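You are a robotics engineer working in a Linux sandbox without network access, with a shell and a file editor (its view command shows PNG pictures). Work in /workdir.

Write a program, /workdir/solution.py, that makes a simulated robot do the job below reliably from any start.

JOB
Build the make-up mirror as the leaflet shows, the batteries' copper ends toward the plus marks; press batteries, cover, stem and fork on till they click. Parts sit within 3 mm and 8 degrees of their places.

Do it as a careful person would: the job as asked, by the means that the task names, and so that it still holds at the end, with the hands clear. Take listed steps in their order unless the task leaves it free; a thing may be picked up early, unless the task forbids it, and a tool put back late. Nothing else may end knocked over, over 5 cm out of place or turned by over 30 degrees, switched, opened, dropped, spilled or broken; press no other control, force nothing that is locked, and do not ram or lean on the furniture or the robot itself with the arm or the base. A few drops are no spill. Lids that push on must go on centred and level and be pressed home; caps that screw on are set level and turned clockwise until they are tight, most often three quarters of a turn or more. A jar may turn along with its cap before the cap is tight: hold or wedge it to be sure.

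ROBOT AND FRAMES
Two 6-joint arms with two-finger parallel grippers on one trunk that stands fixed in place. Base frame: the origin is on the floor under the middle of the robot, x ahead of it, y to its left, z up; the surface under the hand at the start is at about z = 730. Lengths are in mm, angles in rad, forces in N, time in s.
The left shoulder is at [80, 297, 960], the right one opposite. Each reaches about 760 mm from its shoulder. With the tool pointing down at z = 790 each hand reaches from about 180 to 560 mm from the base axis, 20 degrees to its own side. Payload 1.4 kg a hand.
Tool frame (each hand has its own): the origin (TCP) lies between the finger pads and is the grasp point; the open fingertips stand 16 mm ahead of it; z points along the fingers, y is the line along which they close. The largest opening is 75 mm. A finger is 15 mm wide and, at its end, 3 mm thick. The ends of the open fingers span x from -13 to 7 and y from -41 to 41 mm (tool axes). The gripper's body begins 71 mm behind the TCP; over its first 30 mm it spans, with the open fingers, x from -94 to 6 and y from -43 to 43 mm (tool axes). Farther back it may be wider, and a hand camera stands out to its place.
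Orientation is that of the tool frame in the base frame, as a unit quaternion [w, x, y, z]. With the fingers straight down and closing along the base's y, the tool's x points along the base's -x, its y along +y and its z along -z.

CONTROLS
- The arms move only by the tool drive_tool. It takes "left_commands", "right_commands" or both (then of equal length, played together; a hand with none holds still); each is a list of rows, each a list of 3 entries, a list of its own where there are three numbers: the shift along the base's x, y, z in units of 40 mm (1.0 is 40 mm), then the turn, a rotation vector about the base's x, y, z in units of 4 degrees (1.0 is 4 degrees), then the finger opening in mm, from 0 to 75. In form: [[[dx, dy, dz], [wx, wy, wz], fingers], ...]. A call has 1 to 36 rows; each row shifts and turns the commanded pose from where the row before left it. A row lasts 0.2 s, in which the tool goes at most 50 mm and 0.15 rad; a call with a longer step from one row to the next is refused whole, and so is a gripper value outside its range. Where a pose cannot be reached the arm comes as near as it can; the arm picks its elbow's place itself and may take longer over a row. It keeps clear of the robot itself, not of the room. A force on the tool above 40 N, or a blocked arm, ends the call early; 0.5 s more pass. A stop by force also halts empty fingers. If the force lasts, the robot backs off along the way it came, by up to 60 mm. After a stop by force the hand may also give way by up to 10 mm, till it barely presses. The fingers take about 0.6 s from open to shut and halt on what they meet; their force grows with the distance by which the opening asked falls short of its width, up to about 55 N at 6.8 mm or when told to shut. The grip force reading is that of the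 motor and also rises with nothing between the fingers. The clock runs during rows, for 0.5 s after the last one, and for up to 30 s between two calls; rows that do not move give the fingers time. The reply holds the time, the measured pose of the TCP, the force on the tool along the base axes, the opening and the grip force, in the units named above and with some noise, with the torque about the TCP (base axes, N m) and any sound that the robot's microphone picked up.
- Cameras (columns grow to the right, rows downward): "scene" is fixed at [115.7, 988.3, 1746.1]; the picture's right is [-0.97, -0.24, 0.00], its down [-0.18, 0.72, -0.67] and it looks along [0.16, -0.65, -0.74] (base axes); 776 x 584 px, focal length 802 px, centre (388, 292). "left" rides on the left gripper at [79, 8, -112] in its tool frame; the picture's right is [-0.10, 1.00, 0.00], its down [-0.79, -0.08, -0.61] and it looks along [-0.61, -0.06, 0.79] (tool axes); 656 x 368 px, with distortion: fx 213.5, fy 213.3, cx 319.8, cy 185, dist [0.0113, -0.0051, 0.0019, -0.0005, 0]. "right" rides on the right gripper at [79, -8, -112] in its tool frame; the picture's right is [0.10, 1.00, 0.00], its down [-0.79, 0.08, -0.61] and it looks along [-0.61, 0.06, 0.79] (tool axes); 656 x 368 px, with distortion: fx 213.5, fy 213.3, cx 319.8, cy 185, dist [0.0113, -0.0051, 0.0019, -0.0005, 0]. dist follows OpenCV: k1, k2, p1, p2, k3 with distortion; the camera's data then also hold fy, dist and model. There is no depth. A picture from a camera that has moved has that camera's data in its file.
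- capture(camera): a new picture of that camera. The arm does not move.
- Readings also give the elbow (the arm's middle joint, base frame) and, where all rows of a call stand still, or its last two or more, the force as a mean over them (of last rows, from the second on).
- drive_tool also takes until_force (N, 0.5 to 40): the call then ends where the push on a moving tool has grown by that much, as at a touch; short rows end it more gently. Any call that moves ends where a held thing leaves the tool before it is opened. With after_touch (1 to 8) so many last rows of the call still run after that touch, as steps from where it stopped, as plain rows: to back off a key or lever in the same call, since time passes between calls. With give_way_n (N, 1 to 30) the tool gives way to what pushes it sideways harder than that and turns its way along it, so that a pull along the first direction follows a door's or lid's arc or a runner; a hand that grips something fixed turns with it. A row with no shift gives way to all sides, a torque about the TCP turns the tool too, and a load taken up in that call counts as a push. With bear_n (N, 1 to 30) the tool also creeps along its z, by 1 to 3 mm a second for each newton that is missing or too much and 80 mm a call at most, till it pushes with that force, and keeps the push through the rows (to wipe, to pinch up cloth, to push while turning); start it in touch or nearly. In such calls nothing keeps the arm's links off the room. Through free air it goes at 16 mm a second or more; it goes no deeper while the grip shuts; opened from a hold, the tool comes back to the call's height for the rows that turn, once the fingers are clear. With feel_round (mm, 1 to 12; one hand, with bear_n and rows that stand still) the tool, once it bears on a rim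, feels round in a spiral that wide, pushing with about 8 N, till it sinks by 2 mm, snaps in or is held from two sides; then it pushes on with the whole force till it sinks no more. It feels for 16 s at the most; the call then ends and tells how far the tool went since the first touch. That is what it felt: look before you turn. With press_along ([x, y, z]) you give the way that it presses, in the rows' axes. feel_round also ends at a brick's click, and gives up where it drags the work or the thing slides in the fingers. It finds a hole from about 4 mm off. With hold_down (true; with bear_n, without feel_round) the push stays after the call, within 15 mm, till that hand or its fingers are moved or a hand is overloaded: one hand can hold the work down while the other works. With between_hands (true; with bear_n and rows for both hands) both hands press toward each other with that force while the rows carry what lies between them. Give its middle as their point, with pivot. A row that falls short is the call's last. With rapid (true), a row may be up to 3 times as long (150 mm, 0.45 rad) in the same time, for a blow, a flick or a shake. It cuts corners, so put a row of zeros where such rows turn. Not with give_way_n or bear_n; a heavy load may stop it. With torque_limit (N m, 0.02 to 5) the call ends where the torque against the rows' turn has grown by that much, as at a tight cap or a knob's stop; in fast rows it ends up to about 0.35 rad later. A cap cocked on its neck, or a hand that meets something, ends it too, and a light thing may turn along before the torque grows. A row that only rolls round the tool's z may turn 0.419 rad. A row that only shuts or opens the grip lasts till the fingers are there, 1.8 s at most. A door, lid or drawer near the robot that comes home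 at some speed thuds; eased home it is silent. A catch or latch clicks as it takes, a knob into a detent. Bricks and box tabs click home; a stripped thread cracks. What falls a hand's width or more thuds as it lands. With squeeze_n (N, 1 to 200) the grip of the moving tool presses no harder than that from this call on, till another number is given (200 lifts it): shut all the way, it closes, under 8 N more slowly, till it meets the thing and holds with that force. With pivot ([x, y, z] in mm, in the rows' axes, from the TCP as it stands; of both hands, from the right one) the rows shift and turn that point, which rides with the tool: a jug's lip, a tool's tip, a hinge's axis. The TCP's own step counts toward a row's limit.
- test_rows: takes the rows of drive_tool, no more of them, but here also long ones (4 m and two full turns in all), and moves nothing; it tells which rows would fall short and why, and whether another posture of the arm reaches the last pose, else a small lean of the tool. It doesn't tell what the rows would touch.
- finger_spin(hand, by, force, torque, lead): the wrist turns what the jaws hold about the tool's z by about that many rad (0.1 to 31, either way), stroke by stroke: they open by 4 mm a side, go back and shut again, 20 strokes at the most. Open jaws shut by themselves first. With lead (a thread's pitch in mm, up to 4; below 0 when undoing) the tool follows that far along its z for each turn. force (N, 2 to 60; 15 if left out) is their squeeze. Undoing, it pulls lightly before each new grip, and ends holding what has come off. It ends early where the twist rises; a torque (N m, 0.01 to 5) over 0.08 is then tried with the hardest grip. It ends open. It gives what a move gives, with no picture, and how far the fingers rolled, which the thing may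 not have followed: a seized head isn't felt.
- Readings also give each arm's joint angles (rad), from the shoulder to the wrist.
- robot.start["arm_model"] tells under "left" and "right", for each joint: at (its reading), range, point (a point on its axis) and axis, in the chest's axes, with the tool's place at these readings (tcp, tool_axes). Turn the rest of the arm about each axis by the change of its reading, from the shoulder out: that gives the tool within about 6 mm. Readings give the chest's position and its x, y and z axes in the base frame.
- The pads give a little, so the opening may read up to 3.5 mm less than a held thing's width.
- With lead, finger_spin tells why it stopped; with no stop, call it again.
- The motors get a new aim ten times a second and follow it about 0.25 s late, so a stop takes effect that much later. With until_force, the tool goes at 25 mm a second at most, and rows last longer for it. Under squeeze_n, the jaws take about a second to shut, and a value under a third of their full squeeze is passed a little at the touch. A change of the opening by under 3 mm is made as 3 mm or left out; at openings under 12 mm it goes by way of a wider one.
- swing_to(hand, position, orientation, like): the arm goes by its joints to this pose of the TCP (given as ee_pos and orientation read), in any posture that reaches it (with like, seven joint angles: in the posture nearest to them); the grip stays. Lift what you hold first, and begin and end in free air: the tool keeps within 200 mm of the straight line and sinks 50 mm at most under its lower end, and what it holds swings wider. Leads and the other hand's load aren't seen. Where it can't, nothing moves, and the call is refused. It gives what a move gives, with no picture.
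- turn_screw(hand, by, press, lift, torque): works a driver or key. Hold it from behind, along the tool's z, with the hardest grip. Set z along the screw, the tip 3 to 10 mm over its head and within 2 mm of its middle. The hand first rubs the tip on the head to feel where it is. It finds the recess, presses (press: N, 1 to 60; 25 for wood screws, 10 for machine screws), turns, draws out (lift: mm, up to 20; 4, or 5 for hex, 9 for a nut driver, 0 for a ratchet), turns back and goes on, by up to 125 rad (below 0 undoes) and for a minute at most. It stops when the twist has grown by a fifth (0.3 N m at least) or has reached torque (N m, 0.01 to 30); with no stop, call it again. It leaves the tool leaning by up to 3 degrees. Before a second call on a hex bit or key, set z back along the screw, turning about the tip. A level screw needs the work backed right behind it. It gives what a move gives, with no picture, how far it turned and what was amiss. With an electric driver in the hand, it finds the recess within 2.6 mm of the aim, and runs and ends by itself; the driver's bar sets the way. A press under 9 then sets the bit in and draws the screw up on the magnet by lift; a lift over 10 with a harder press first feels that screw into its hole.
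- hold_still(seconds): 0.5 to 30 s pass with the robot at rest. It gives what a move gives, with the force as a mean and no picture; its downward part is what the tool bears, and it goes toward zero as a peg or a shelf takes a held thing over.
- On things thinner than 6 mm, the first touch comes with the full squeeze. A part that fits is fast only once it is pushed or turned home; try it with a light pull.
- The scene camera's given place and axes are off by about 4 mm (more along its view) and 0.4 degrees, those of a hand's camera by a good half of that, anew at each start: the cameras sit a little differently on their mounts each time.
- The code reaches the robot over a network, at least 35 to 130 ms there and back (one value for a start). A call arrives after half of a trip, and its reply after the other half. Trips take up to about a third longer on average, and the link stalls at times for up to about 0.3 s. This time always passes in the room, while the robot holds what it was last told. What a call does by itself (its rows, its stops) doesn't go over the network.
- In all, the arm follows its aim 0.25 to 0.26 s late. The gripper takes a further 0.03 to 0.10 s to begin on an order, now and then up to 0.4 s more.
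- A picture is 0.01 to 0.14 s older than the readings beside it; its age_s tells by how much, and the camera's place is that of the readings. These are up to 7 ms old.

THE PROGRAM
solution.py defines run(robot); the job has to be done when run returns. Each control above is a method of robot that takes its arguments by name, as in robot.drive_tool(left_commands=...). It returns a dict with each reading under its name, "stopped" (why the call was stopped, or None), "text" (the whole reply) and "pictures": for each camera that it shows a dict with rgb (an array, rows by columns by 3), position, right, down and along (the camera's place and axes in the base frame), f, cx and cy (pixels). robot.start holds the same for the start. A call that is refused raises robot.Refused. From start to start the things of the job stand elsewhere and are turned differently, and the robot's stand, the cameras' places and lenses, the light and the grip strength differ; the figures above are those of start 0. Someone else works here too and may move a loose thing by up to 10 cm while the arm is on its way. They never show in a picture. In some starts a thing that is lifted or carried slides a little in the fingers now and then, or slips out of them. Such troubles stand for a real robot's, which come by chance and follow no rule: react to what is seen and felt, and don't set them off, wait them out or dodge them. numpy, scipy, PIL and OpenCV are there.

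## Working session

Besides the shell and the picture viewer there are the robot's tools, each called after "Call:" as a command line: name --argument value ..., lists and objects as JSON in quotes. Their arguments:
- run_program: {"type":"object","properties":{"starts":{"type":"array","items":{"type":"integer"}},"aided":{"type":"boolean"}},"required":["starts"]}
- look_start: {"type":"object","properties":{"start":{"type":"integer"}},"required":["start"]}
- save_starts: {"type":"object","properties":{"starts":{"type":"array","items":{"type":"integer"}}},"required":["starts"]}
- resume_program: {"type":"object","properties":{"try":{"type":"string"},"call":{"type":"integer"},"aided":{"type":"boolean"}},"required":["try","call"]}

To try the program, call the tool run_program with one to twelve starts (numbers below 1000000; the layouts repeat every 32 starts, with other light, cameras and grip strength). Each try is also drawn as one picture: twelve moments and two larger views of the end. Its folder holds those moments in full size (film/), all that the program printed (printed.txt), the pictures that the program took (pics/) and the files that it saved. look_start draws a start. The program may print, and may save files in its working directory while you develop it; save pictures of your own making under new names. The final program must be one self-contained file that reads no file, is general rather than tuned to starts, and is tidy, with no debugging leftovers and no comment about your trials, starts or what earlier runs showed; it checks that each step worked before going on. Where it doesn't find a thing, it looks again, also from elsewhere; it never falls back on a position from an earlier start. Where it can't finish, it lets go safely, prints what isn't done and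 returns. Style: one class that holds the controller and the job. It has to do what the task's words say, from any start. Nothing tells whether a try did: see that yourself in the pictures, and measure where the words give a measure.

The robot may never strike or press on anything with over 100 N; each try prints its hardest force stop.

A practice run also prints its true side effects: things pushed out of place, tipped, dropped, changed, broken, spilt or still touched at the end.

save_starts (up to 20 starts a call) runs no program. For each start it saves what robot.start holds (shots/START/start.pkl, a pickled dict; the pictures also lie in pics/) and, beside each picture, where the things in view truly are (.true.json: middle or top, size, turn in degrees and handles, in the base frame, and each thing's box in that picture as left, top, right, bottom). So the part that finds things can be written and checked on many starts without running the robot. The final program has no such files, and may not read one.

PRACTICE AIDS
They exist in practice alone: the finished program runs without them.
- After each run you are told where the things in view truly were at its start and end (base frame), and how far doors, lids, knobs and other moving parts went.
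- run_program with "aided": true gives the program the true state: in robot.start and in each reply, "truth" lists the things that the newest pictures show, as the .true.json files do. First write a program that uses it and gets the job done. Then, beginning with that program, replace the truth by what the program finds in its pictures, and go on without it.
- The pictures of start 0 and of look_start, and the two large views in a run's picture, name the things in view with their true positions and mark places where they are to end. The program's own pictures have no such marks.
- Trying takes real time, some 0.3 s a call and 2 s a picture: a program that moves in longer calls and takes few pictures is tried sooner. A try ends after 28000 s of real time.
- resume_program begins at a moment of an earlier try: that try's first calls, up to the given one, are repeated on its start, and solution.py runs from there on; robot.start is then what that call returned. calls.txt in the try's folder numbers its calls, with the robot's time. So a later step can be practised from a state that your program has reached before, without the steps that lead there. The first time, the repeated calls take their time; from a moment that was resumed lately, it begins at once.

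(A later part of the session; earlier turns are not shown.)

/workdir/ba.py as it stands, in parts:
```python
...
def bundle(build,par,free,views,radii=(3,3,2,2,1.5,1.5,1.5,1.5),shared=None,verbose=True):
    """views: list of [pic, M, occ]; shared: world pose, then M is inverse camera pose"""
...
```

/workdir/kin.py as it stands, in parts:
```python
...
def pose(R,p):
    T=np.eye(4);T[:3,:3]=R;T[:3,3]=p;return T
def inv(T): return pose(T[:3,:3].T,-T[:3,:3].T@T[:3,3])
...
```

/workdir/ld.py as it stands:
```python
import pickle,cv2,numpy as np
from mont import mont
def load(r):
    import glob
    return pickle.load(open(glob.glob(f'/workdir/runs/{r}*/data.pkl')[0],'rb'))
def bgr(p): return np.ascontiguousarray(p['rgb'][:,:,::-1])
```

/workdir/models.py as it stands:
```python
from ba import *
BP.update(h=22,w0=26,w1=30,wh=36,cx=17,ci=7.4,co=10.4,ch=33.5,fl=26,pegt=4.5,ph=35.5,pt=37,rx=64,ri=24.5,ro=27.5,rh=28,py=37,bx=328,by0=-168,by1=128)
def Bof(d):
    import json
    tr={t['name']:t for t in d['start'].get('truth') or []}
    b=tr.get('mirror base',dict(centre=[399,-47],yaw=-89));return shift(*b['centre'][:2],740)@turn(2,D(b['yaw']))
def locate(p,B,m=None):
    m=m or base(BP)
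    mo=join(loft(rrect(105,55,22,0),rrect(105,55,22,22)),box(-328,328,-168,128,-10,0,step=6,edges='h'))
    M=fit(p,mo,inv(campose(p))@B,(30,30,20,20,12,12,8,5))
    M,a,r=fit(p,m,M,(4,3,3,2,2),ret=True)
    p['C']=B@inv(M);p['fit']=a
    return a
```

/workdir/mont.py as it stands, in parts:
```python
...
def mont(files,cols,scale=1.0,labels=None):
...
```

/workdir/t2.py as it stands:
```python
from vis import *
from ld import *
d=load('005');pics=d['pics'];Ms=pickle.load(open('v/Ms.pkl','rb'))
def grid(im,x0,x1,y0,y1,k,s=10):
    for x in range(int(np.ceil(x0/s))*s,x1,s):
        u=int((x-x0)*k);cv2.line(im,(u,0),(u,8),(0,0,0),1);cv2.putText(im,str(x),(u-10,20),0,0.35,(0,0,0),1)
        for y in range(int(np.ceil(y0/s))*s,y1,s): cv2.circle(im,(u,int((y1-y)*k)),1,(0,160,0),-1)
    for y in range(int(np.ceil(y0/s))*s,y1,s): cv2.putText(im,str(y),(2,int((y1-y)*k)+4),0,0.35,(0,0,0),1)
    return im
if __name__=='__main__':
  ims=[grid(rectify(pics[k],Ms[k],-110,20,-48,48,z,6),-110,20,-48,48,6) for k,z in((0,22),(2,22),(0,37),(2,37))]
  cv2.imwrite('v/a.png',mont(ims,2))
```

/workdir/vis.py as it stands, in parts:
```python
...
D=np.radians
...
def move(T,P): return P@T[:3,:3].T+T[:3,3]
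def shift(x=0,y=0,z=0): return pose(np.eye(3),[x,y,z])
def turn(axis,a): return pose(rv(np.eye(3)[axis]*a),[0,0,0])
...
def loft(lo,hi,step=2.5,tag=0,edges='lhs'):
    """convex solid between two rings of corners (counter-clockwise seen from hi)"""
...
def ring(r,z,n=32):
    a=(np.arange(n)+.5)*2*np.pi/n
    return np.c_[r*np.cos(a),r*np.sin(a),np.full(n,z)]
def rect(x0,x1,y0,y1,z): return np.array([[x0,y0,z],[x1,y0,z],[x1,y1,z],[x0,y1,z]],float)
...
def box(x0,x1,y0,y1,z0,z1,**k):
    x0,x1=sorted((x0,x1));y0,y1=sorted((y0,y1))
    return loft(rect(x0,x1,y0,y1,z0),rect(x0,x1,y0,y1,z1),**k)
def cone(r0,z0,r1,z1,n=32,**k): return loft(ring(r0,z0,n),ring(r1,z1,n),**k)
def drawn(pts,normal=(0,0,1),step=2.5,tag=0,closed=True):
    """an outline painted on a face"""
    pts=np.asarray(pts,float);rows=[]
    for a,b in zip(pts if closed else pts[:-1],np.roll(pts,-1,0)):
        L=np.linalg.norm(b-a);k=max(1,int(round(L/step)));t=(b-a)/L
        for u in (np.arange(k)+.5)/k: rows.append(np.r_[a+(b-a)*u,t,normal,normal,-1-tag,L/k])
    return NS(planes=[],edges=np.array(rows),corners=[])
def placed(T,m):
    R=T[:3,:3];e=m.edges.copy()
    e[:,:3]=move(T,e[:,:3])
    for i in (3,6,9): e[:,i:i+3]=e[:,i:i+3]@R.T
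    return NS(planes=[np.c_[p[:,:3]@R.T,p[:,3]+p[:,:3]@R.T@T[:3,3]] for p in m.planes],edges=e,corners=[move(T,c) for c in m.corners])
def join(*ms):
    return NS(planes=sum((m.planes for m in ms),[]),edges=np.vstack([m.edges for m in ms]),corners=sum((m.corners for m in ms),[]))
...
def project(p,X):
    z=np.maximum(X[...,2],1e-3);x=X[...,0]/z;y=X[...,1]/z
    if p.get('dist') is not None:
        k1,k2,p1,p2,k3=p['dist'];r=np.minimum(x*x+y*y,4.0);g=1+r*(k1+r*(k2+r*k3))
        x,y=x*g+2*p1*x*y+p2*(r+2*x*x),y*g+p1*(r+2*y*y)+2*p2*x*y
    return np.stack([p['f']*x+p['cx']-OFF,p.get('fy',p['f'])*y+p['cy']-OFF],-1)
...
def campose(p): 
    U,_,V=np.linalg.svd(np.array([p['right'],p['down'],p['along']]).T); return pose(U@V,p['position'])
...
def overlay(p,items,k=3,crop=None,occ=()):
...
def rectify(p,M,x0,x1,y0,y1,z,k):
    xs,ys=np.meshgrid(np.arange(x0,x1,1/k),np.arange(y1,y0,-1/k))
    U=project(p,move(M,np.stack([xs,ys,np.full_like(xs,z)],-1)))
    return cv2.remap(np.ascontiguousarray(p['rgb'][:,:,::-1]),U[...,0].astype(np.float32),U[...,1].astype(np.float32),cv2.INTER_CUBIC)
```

Call:
run_program --starts '[31]' --aided true

```text
start 31: the program ran to its end; ended at 39 s after 25 calls; force stops 0; side effects: none; picture: runs/008_start31/film.png
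truly, at the start (base frame, mm): earring dish middle [345.0, -177.0, 752.0], turned -114.0 degrees; round mirror middle [534.0, -92.0, 799.0], turned -83.0 degrees; battery middle [204.0, 367.0, 737.0], turned 137.0 degrees; battery middle [237.0, 292.0, 737.0], turned -97.0 degrees; battery cover middle [267.0, 154.0, 751.0], turned -145.0 degrees; mirror stem middle [400.0, -50.0, 754.0], turned 172.0 degrees; mirror fork middle [486.0, 383.0, 751.0], turned 92.0 degrees; mirror base middle [444.0, 124.0, 758.0], turned -83.0 degrees; blue work board middle [424.0, 122.0, 766.0], turned -83.0 degrees
truly, at the end (base frame, mm): earring dish middle [345.0, -177.0, 752.0], turned -114.0 degrees; round mirror middle [534.0, -92.0, 799.0], turned -83.0 degrees; battery middle [204.0, 367.0, 737.0], turned 137.0 degrees; battery middle [237.0, 292.0, 737.0], turned -97.0 degrees; battery cover middle [267.0, 154.0, 751.0], turned -145.0 degrees; mirror stem middle [400.0, -50.0, 754.0], turned 172.0 degrees; mirror fork middle [486.0, 383.0, 751.0], turned 92.0 degrees; make-up mirror leaflet middle [742.0, 97.0, 863.0], turned -72.0 degrees; mirror base middle [444.0, 124.0, 758.0], turned -83.0 degrees; blue work board middle [424.0, 122.0, 766.0], turned -83.0 degrees
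[ 0.28263823  0.62947887 -0.72379001]
0 1 [ 0.43  0.66  1.57 -0.92  2.18 -0.99] 0.0
0 -1 [ 0.3   0.69  1.78 -1.14  2.05  2.06] 27.4
0 1 [ 0.43  0.66  1.57 -0.92  2.18 -0.99] 0.0
0 -1 [ 0.3   0.69  1.78 -1.14  2.05  2.06] 27.4
90 1 [ 0.32  0.53  1.76 -0.97  2.07  0.62] 0.0
90 -1 [ 0.42  0.81  1.57 -1.08  2.17 -2.06] 101.1
90 1 [ 0.32  0.53  1.76 -0.97  2.07  0.62] 0.0
90 -1 [ 0.42  0.81  1.57 -1.08  2.17 -2.06] 101.1
90 1 [ 0.32  0.53  1.76 -0.97  2.07  0.62] 0.0
90 -1 [ 0.42  0.81  1.57 -1.08  2.17 -2.06] 101.1
180 1 [ 0.3   0.69  1.78 -1.14  2.05  2.06] 27.4
180 -1 [ 0.43  0.66  1.57 -0.92  2.18 -0.99] 0.0
135 1 [ 0.29  0.58  1.81 -1.06  2.04  1.41] 0.0
135 -1 [ 0.44  0.75  1.54 -0.99  2.19 -1.78] 0.0
45 1 [ 0.38  0.56  1.66 -0.91  2.13 -0.19] 0.0
45 -1 [ 0.33  0.8   1.71 -1.19  2.08  2.06] 186.4
```

```bash
cd /workdir; cat > t5.py <<'E'
from models import *
from t2 import grid
d=load('008');pics=d['pics']
ims=[]
for k,ax in ((0,'x'),(2,'x'),(4,'y'),(6,'y')):
    p=pics[k];M=inv(campose(p))@p['T']
    A=pose(np.array([[0,0,1],[1,0,0],[0,1,0.]]).T,[0,0,0]) if ax=='x' else pose(np.array([[0,0,1],[0,1,0],[-1,0,0.]]).T,[0,0,0])
    if ax=='y': A=A@shift(z=10)
    r=(-260,40,-120,120) if ax=='x' else (-260,40,-120,120)
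    im=rectify(p,M@A,*r,0,3);im=(255*(im/255.)**0.55).astype(np.uint8)
    ims.append(grid(im,*r,3,20))
cv2.imwrite('v/a.png',mont(ims,2))
E
python3 t5.py
```

```text
(no output)
```

View /workdir/v/a.png

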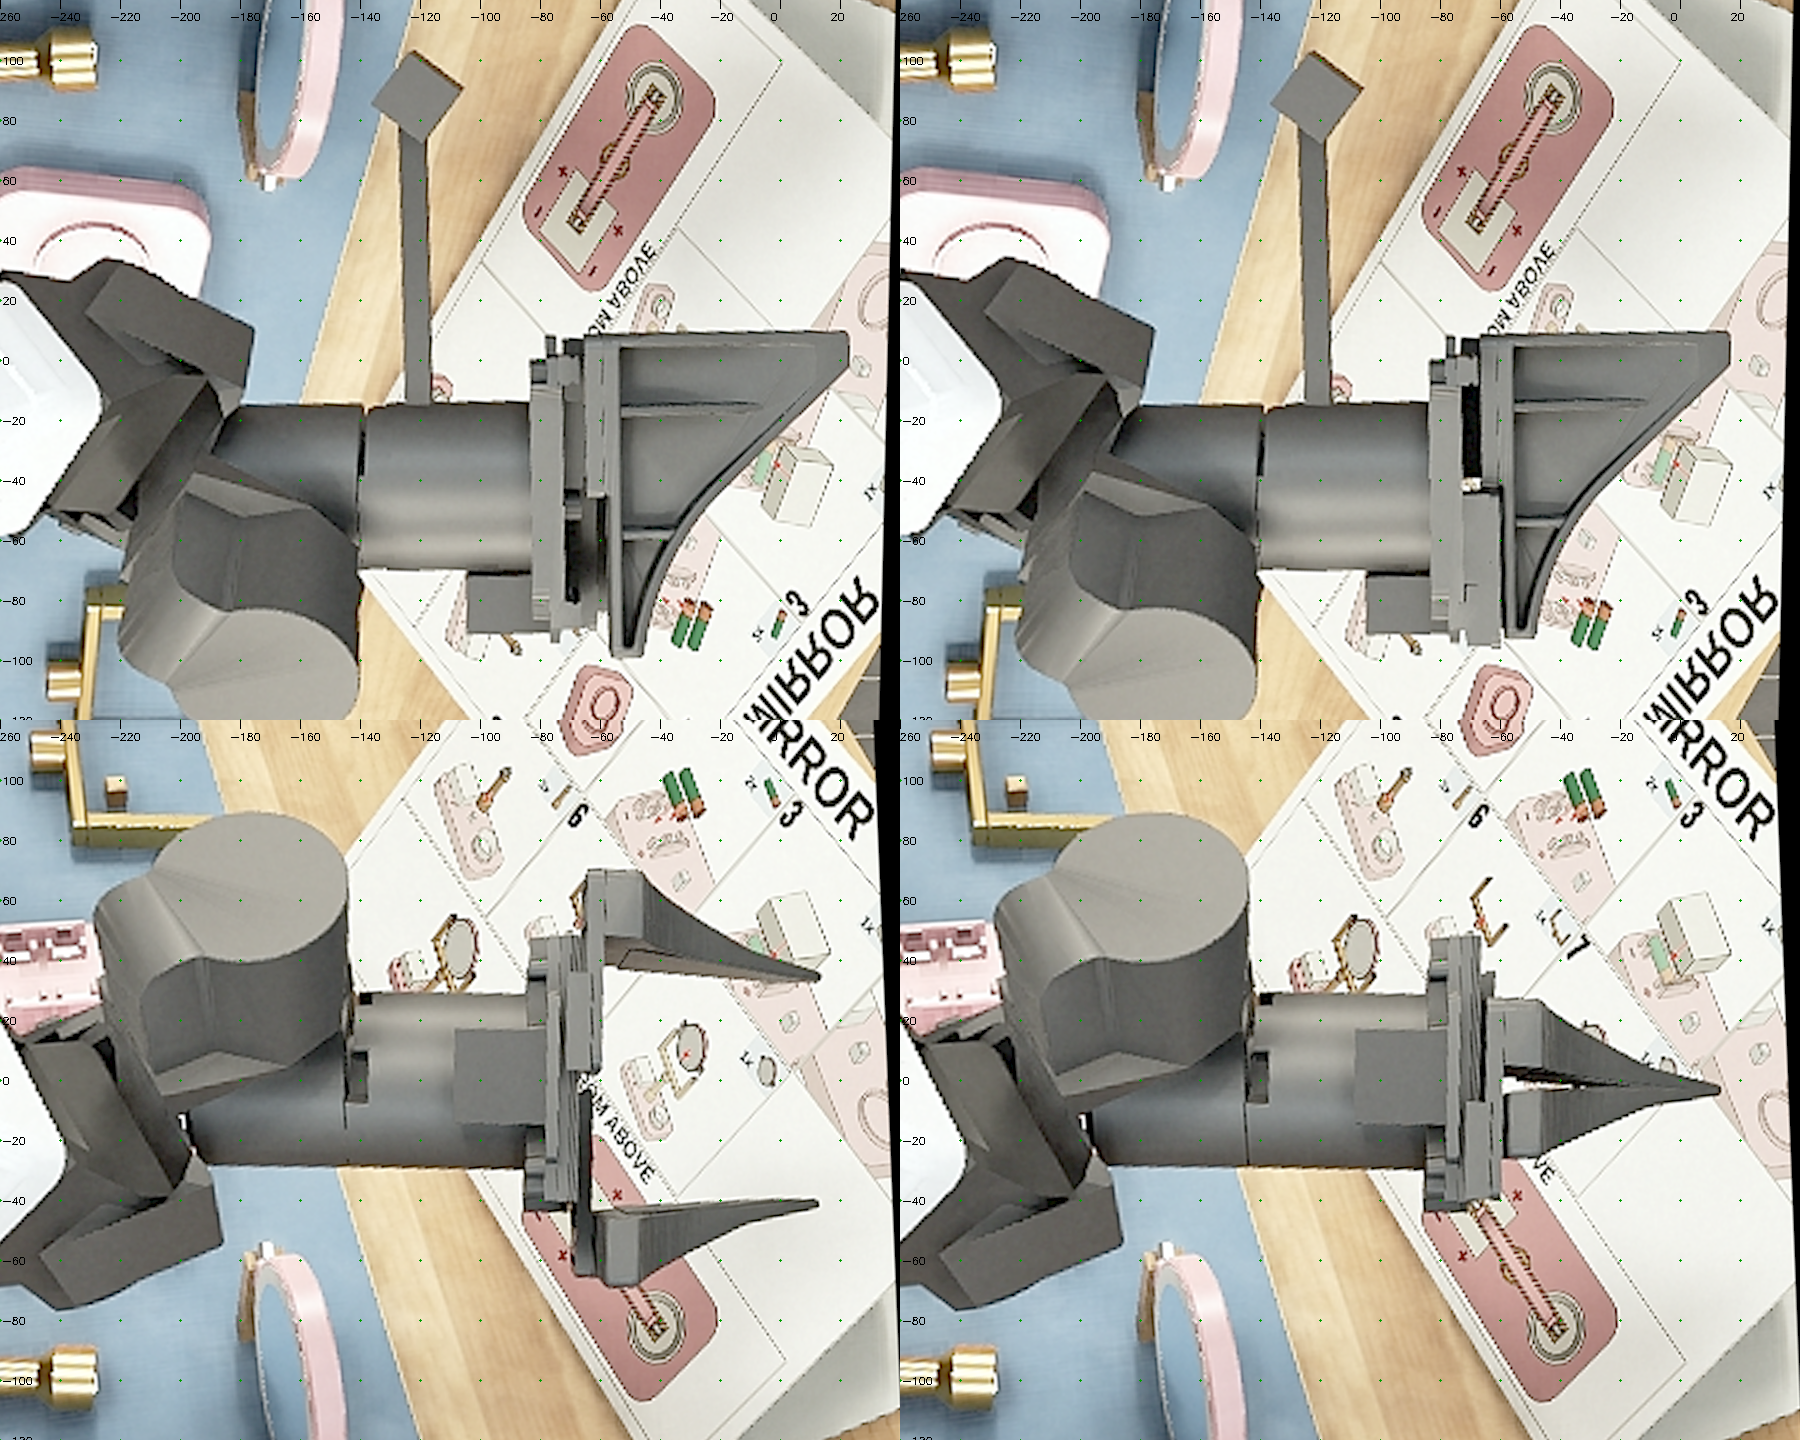

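```bash
cd /workdir
cat >> models.py <<'E'
SP=dict(r0=15,z1=20,z2=28,r1=10,z3=76,z4=81,r2=14,z5=84,peg=6,z6=97.5,pegt=4.5,z7=99)
def stem(P):
    P=NS(**P);a=P.peg;b=P.pegt
    return join(cone(P.r0,0,P.r0,P.z1),cone(P.r0,P.z1,P.r1,P.z2,edges='hs'),cone(P.r1,P.z2,P.r1,P.z3,edges='s'),cone(P.r1,P.z3,P.r2,P.z4,edges='ls'),cone(P.r2,P.z4,P.r2,P.z5),
      box(-a,a,-a,a,P.z5,P.z6,step=1.5),loft(rect(-a,a,-a,a,P.z6),rect(-b,b,-b,b,P.z7),edges='h',step=1.5),drawn(rect(-6.5,6.5,-6.5,6.5,0),(0,0,-1)))
FP=dict(r=13,z1=20,z2=28,xo=72,xi=62,w=9,wa=9,zs=84,s=4.5,zt=100,hole=6.5)
def fork(P):
    P=NS(**P);ms=[cone(P.r,0,P.r,P.z1),box(-P.xo,P.xo,-P.w,P.w,P.z1,P.z2),drawn(rect(-P.hole,P.hole,-P.hole,P.hole,0),(0,0,-1),step=1.5)]
    for s in(-1,1):
        ms+=[box(s*P.xi,s*P.xo,-P.wa,P.wa,P.z2,P.zs,edges='s')]+[box(s*P.xi,s*P.xo,t*P.s,t*P.wa,P.zs,P.zt,edges='hs') for t in(-1,1)]
        ms+=[drawn([[s*x,-P.s,P.zs],[s*x,P.s,P.zs]],(s*n,0,0),closed=False) for x,n in((P.xi,-1),(P.xo,1))]
    return join(*ms)
DP=dict(r0=24,r1=28.5,h=24,ri=25.5,rf=21.5,f=3)
def dish(P):
    P=NS(**P)
    return join(cone(P.r0,0,P.r1,P.h),drawn(ring(P.ri,P.h)))
MP=dict(R=56,t=7,ri=46,xb=61,b=6,pin=4,xp=71,px=67,pw=5,py=9,s=4.5,zs=-4,zt=3,z0=-59)
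def mirror(P,rack=True):
    P=NS(**P);X=turn(0,-np.pi/2)
    ms=[placed(X,cone(P.R,-P.t,P.R,P.t,n=64))]+[placed(X,drawn(ring(P.ri,s*P.t,64),(0,0,s))) for s in(-1,1)]
    for s in(-1,1):
        ms+=[box(s*55,s*P.xb,-P.b,P.b,-P.b,P.b),box(s*P.xb,s*P.xp,-P.pin,P.pin,-P.pin,P.pin)]
        if rack: ms+=[box(s*(P.px-P.pw),s*(P.px+P.pw),-P.py,P.py,P.z0,P.zs,edges='ls')]+[box(s*(P.px-P.pw),s*(P.px+P.pw),t*P.s,t*P.py,P.zs,P.zt,edges='hs') for t in(-1,1)]
    return join(*ms)
AP=dict(r=7,x0=-25,x1=24,xc=10,rp=2.5)
def battery(P):
    P=NS(**P);X=turn(1,np.pi/2)
    return placed(X,join(cone(P.r,P.x0,P.r,P.xc,n=24),cone(P.r,P.xc,P.r,P.x1,n=24,edges='hs')))
def lying(c,az,zc,tilt=0): return shift(*c)@turn(2,D(az))@turn(1,np.pi/2+D(tilt))@turn(2,np.pi/2)@shift(z=-zc)
E
cat > t6.py <<'E'
from models import *
d=load('005');pics=d['pics'];B=Bof(d)
for p in pics: locate(p,B)
print([round(float(p['fit']),2) for p in pics])
pickle.dump(d,open('v/d5.pkl','wb'))
ims=[]
for name,build,P,fixed,T,ks,show in [('stem',stem,SP,['z7'],lying([382,-233,754],189,49.5,2),[23,24,25,18],[24,25]),
  ('fork',fork,FP,['xo'],lying([408,261,749],-16,50,6),[3,4,5,6,7,8,11,12],[6,12]),
  ('dish',dish,DP,['rf','f'],shift(387,-309,740),[22,23,24,25,26,27],[25,26]),
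  ('mirror',mirror,MP,['z0'],shift(469,-270,799)@turn(2,D(-89)),[15,16,18,19,20,21,22,23,25,26,27],[19,25,18,26])]:
    views=[[pics[k],inv(pics[k]['C']),()] for k in ks]
    _,T=bundle(build,P,[],views,(10,10,8,6,5,4),T,False)
    par,T=bundle(build,P,[k for k in P if k not in fixed],views,(4,4,3,3,2,2,2,1.5,1.5),T)
    print(name,T[:3,3],inv(B)[:3]@T[:,3])
    m=build(par)
    for k in show:
        c=project(pics[k],move(inv(pics[k]['C'])@T,np.array([-62.,0,0] if k!=26 else [62.,0,0]))) if name=='mirror' else ()
        ims.append(overlay(pics[k],[(m,inv(pics[k]['C'])@T,(0,0,255) if name!='fork' else (255,0,0))],3.2,(480,480,*c)))
cv2.imwrite('v/a.png',mont(ims,4))
E
python3 t6.py
```

```text
[0.77, 0.8, 0.77, 0.74, 0.27, 0.82, 0.71, 0.41, 0.23, 0.22, 0.24, 0.32, 0.48, 0.95, 0.28, 0.76, 0.74, 0.48, 0.52, 0.73, 0.59, 0.85, 0.84, 0.68, 0.77, 0.81, 0.66, 0.84]
{'r0': '14.98(0.10)', 'z1': '17.78(0.15)', 'z2': '25.36(0.15)', 'r1': '10.09(0.07)', 'z3': '77.60(0.17)', 'z4': '81.30(0.14)', 'r2': '15.53(0.20)', 'z5': '81.30(0.15)', 'peg': '6.50(0.09)', 'z6': '97.10(0.19)', 'pegt': '2.86(0.53)'} med 0.371
stem [ 430.81222909 -230.42587263  756.0394433 ] [183.95313593  28.60616105  16.0394433 ]
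{'r': '11.90(0.07)', 'z1': '19.06(0.07)', 'z2': '26.38(0.08)', 'xi': '62.03(0.05)', 'w': '8.77(0.08)', 'wa': '8.75(0.08)', 'zs': '79.77(0.36)', 's': '3.68(0.14)', 'zt': '95.47(0.16)', 'hole': '6.26(0.17)'} med 0.475
fork [361.76783072 273.27676808 749.63876505] [-320.87777932  -31.63689831    9.63876505]
{'r0': '19.53(0.40)', 'r1': '28.64(0.05)', 'h': '22.78(0.64)', 'ri': '28.64(0.05)'} med 0.209
dish [ 386.58303215 -309.229318    742.53637664] [261.97267323 -16.99160932   2.53637664]
{'R': '54.28(0.03)', 't': '7.08(0.02)', 'ri': '44.55(0.04)', 'xb': '60.74(0.06)', 'b': '7.21(0.06)', 'pin': '3.73(0.07)', 'xp': '69.83(0.09)', 'px': '65.95(0.04)', 'pw': '5.13(0.03)', 'py': '8.91(0.04)', 's': '3.55(0.10)', 'zs': '-4.02(0.71)', 'zt': '1.18(0.09)'} med 0.427
mirror [ 467.7376703  -270.23990399  800.47540228] [224.40554123  64.83112768  60.47540228]
```

View /workdir/v/a.png

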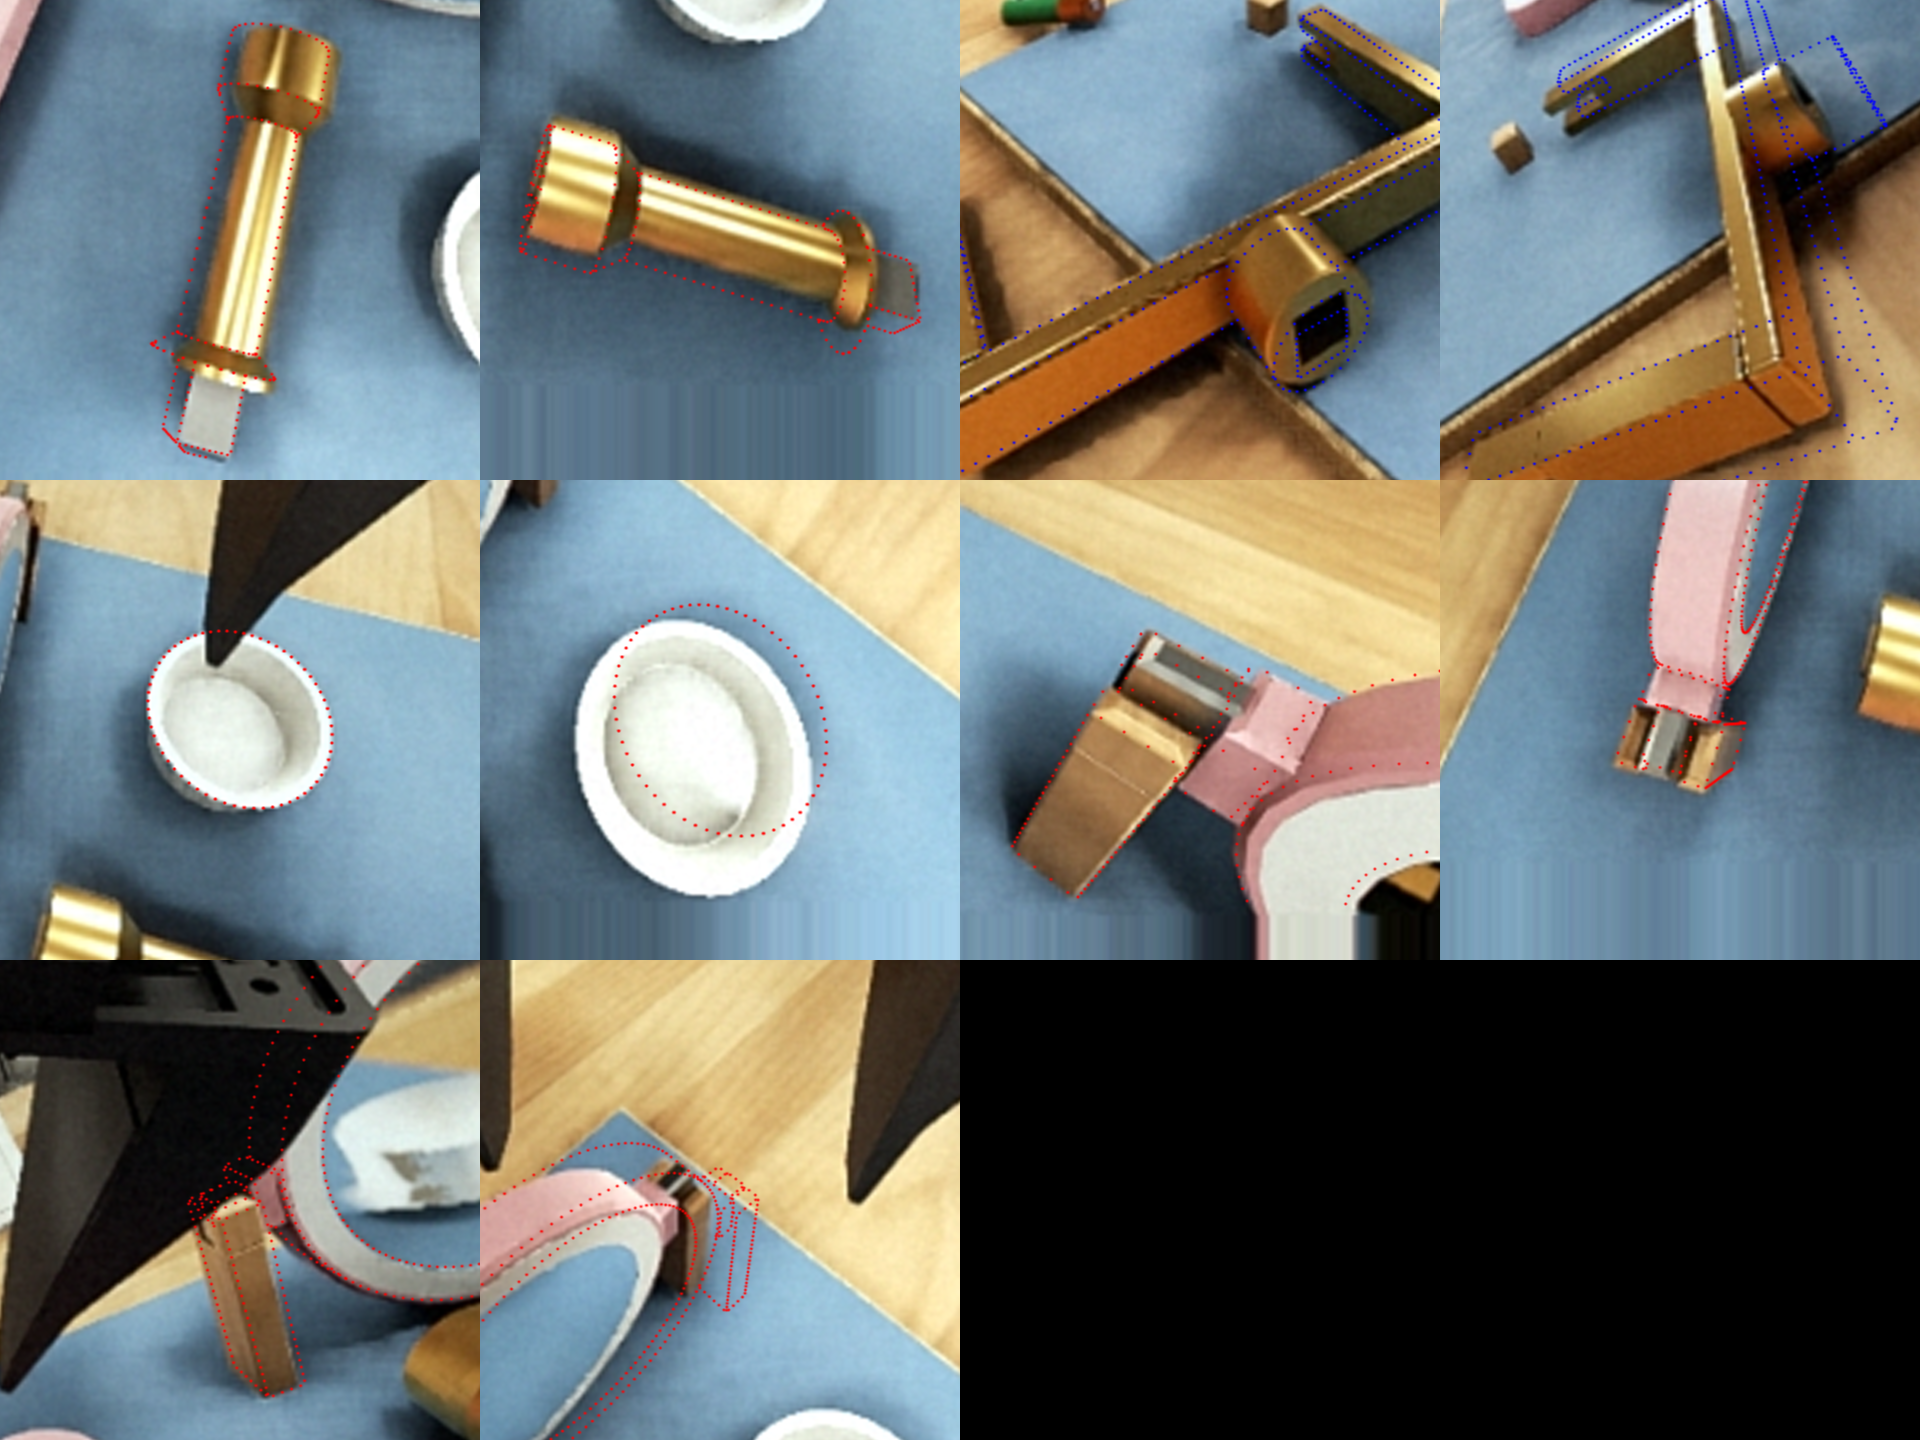

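```bash
cd /workdir; cat > t6.py <<'E'
from models import *
d=pickle.load(open('v/d5.pkl','rb'));pics=d['pics'];B=Bof(d)
ims=[]
SP.update(z1=18,z2=25.5,r2=13,z3=77,z4=81,z5=84)
FP.update(zs=80,s=3.7,zt=97,z1=19,z2=27)
DP.update(ri=25.5,r0=23.5)
for name,build,P,fixed,T,ks,show in [('stem',stem,SP,['z7'],lying([382,-233,754],189,49.5,2)@turn(2,D(0)),[23,24,25],[24,25]),
  ('fork',fork,FP,['xo'],lying([408,261,749],-16,50,6),[3,4,5,6,7,8,11,12],[6,12,3,7]),
  ('dish',dish,DP,['rf','f','r1','ri'],shift(387,-309,740),[22,23,24,25,26,27,1,2],[25,26]),
  ('mirror',mirror,MP,['z0','R'],shift(469,-270,799)@turn(2,D(-89)),[19,20,21,22,23,25,26,27],[19,25,23,26])]:
    views=[]
    for k in ks:
        p=pics[k];m=build(P)
        ref={'left':5,'right':21}[p['h']];C=pics[ref]['C']@inv(campose(pics[ref]))@campose(p)
        rs=[fit(p,m,inv(c)@T,(14,10,8,6,4,3,2),prior=(5,.05),ret=True) for c in (C,p['C'],campose(p))]
        M,a,_=max(rs,key=lambda r:r[1]);print(k,round(a,2),end='; ')
        views.append([p,M,()])
    par=bundle(build,P,[k for k in P if k not in fixed],views,(2,2,2,1.5,1.5,1.5))
    m=build(par)
    for k in show:
        M=views[ks.index(k)][1]
        c=project(pics[k],move(M,np.array([-62.,0,0] if k!=26 else [62.,0,0]))) if name=='mirror' else ()
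        ims.append(overlay(pics[k],[(m,M,(0,0,255) if name!='fork' else (255,0,0))],3.2 if name!='fork' else 2.2,(480,480,*c)))
cv2.imwrite('v/a.png',mont(ims,4))
E
python3 t6.py
```

```text
23 0.46; 24 0.59; 25 0.49; {'r0': '14.69(0.17)', 'z1': '18.49(0.19)', 'z2': '25.98(0.18)', 'r1': '8.64(0.08)', 'z3': '78.07(0.21)', 'z4': '81.90(0.24)', 'r2': '12.09(0.22)', 'z5': '83.98(0.24)', 'peg': '6.00(0.08)', 'z6': '97.29(0.20)', 'pegt': '3.70(0.60)'} med 0.292
3 0.61; 4 0.81; 5 0.64; 6 0.79; 7 0.65; 8 0.65; 11 0.78; 12 0.65; {'r': '12.89(0.05)', 'z1': '18.67(0.06)', 'z2': '26.31(0.07)', 'xi': '62.11(0.05)', 'w': '8.38(0.05)', 'wa': '8.85(0.06)', 'zs': '77.26(0.27)', 's': '3.75(0.10)', 'zt': '97.58(0.19)', 'hole': '6.24(0.09)'} med 0.247
22 0.55; 23 0.53; 24 0.65; 25 0.61; 26 0.53; 27 0.82; 1 0.71; 2 0.83; {'r0': '20.31(0.24)', 'h': '25.31(0.43)'} med 0.325
19 0.68; 20 0.79; 21 0.76; 22 0.83; 23 0.53; 25 0.58; 26 0.72; 27 0.8; {'t': '7.25(0.03)', 'ri': '45.72(0.05)', 'xb': '62.45(0.08)', 'b': '6.70(0.06)', 'pin': '4.10(0.06)', 'xp': '72.64(0.11)', 'px': '68.48(0.08)', 'pw': '5.12(0.03)', 'py': '9.27(0.05)', 's': '4.78(0.09)', 'zs': '-4.01(0.71)', 'zt': '2.37(0.15)'} med 0.23
```

View /workdir/v/a.png

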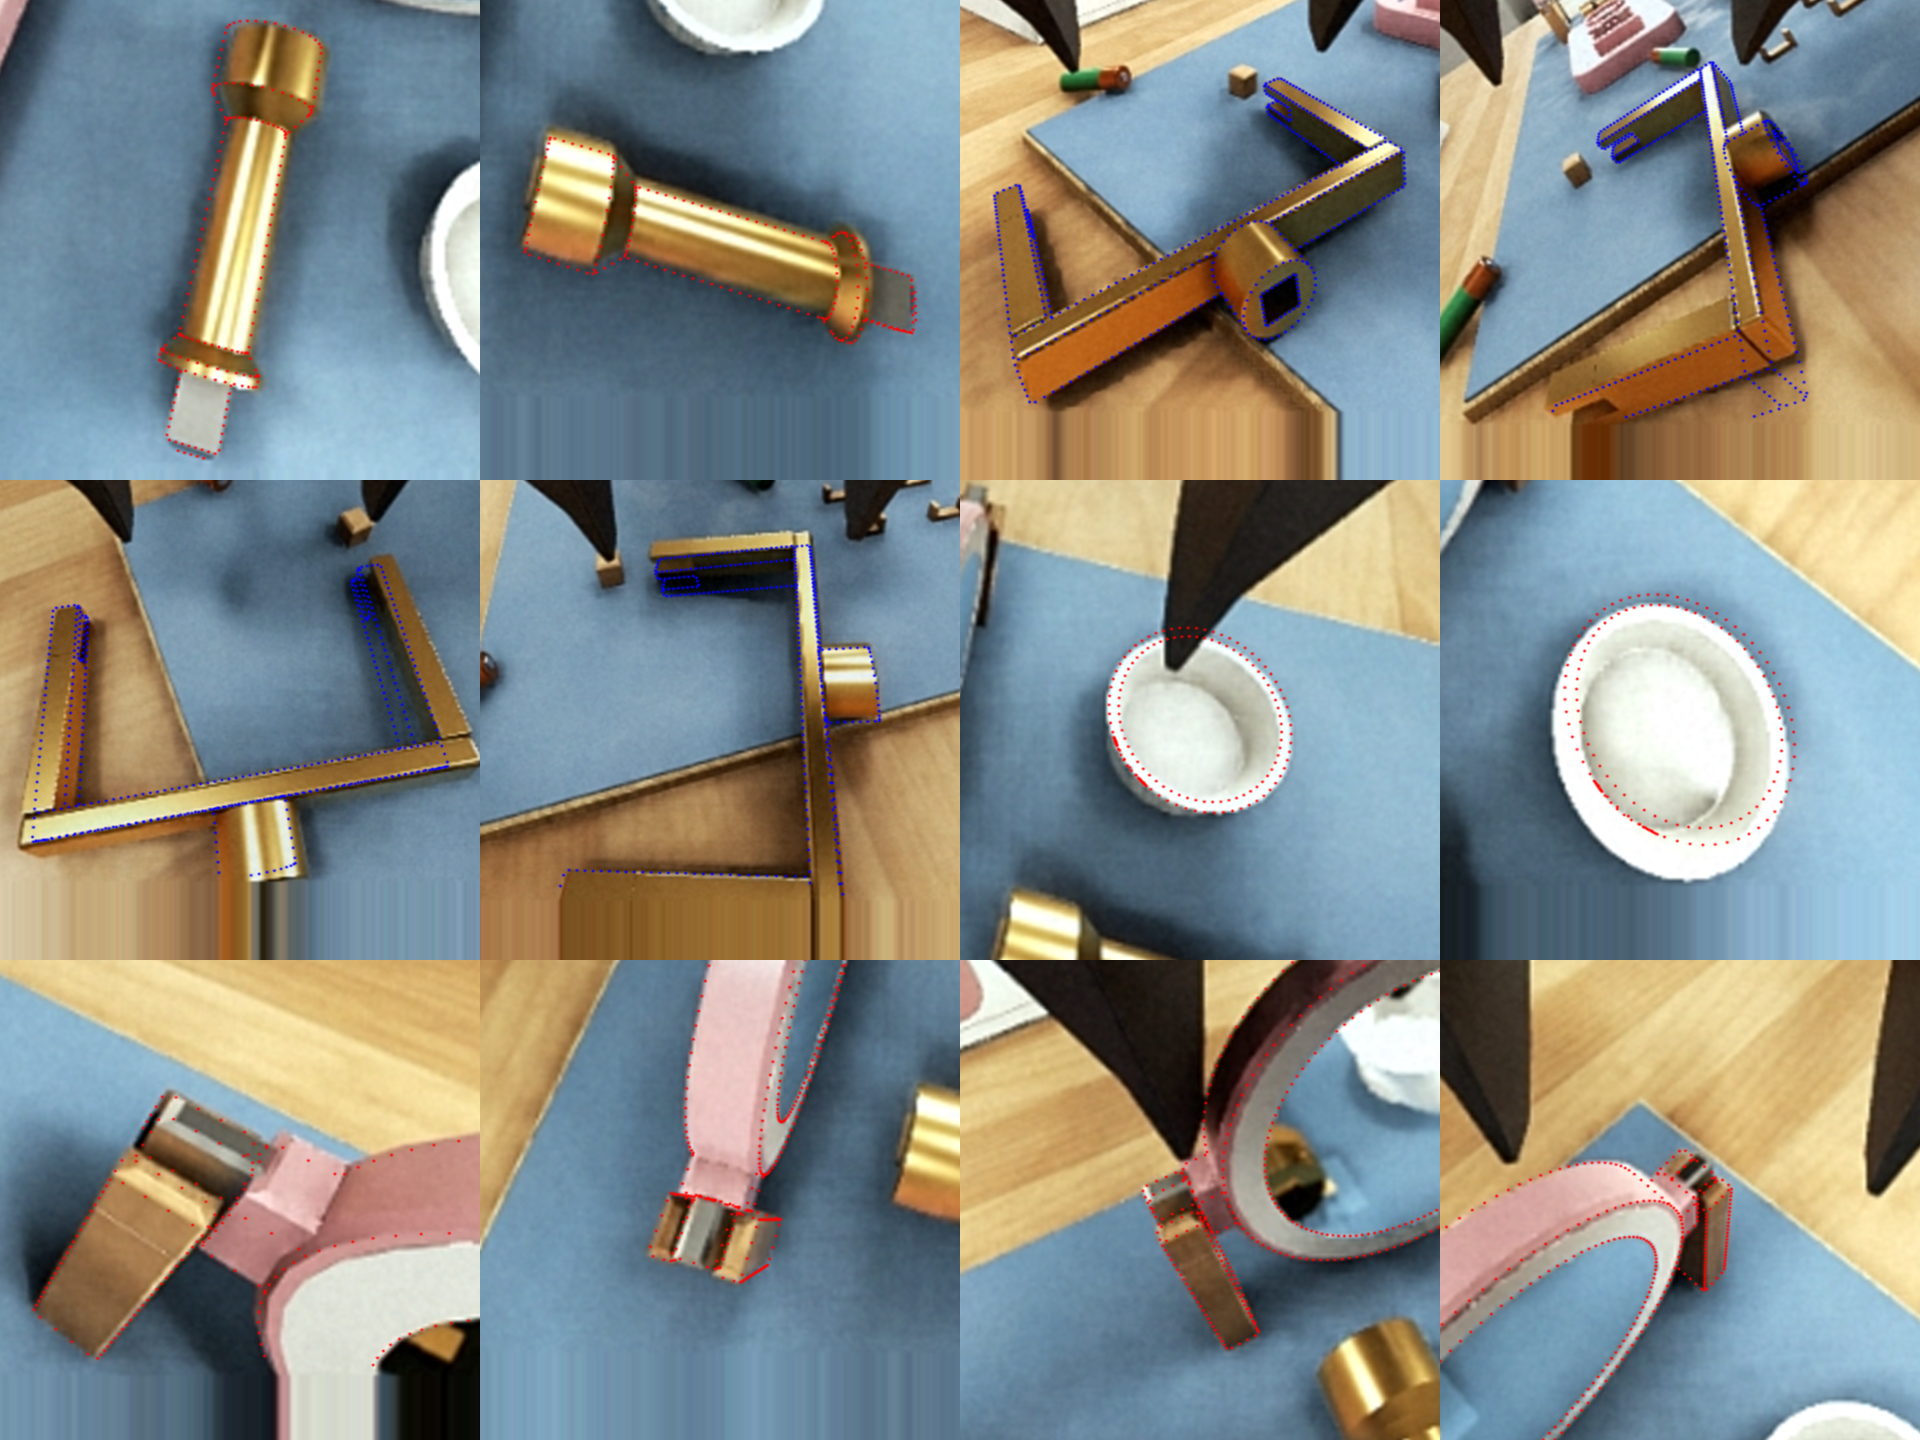

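```bash
cd /workdir; cat > t7.py <<'E'
from models import *
ims=[]
plat=box(-140,130,-410,410,830,890,step=10)
for s in (0,27,14,31):
    d=pickle.load(open(f'shots/{s}/start.pkl','rb'));p=d['pictures']['scene'];p['rgb']=(255*(p['rgb']/255.)**0.6).astype(np.uint8)
    ims.append(overlay(p,[(plat,inv(campose(p)),(0,0,255))],1.0))
cv2.imwrite('v/a.png',mont(ims,2))
E
python3 t7.py
```

```text
(no output)
```

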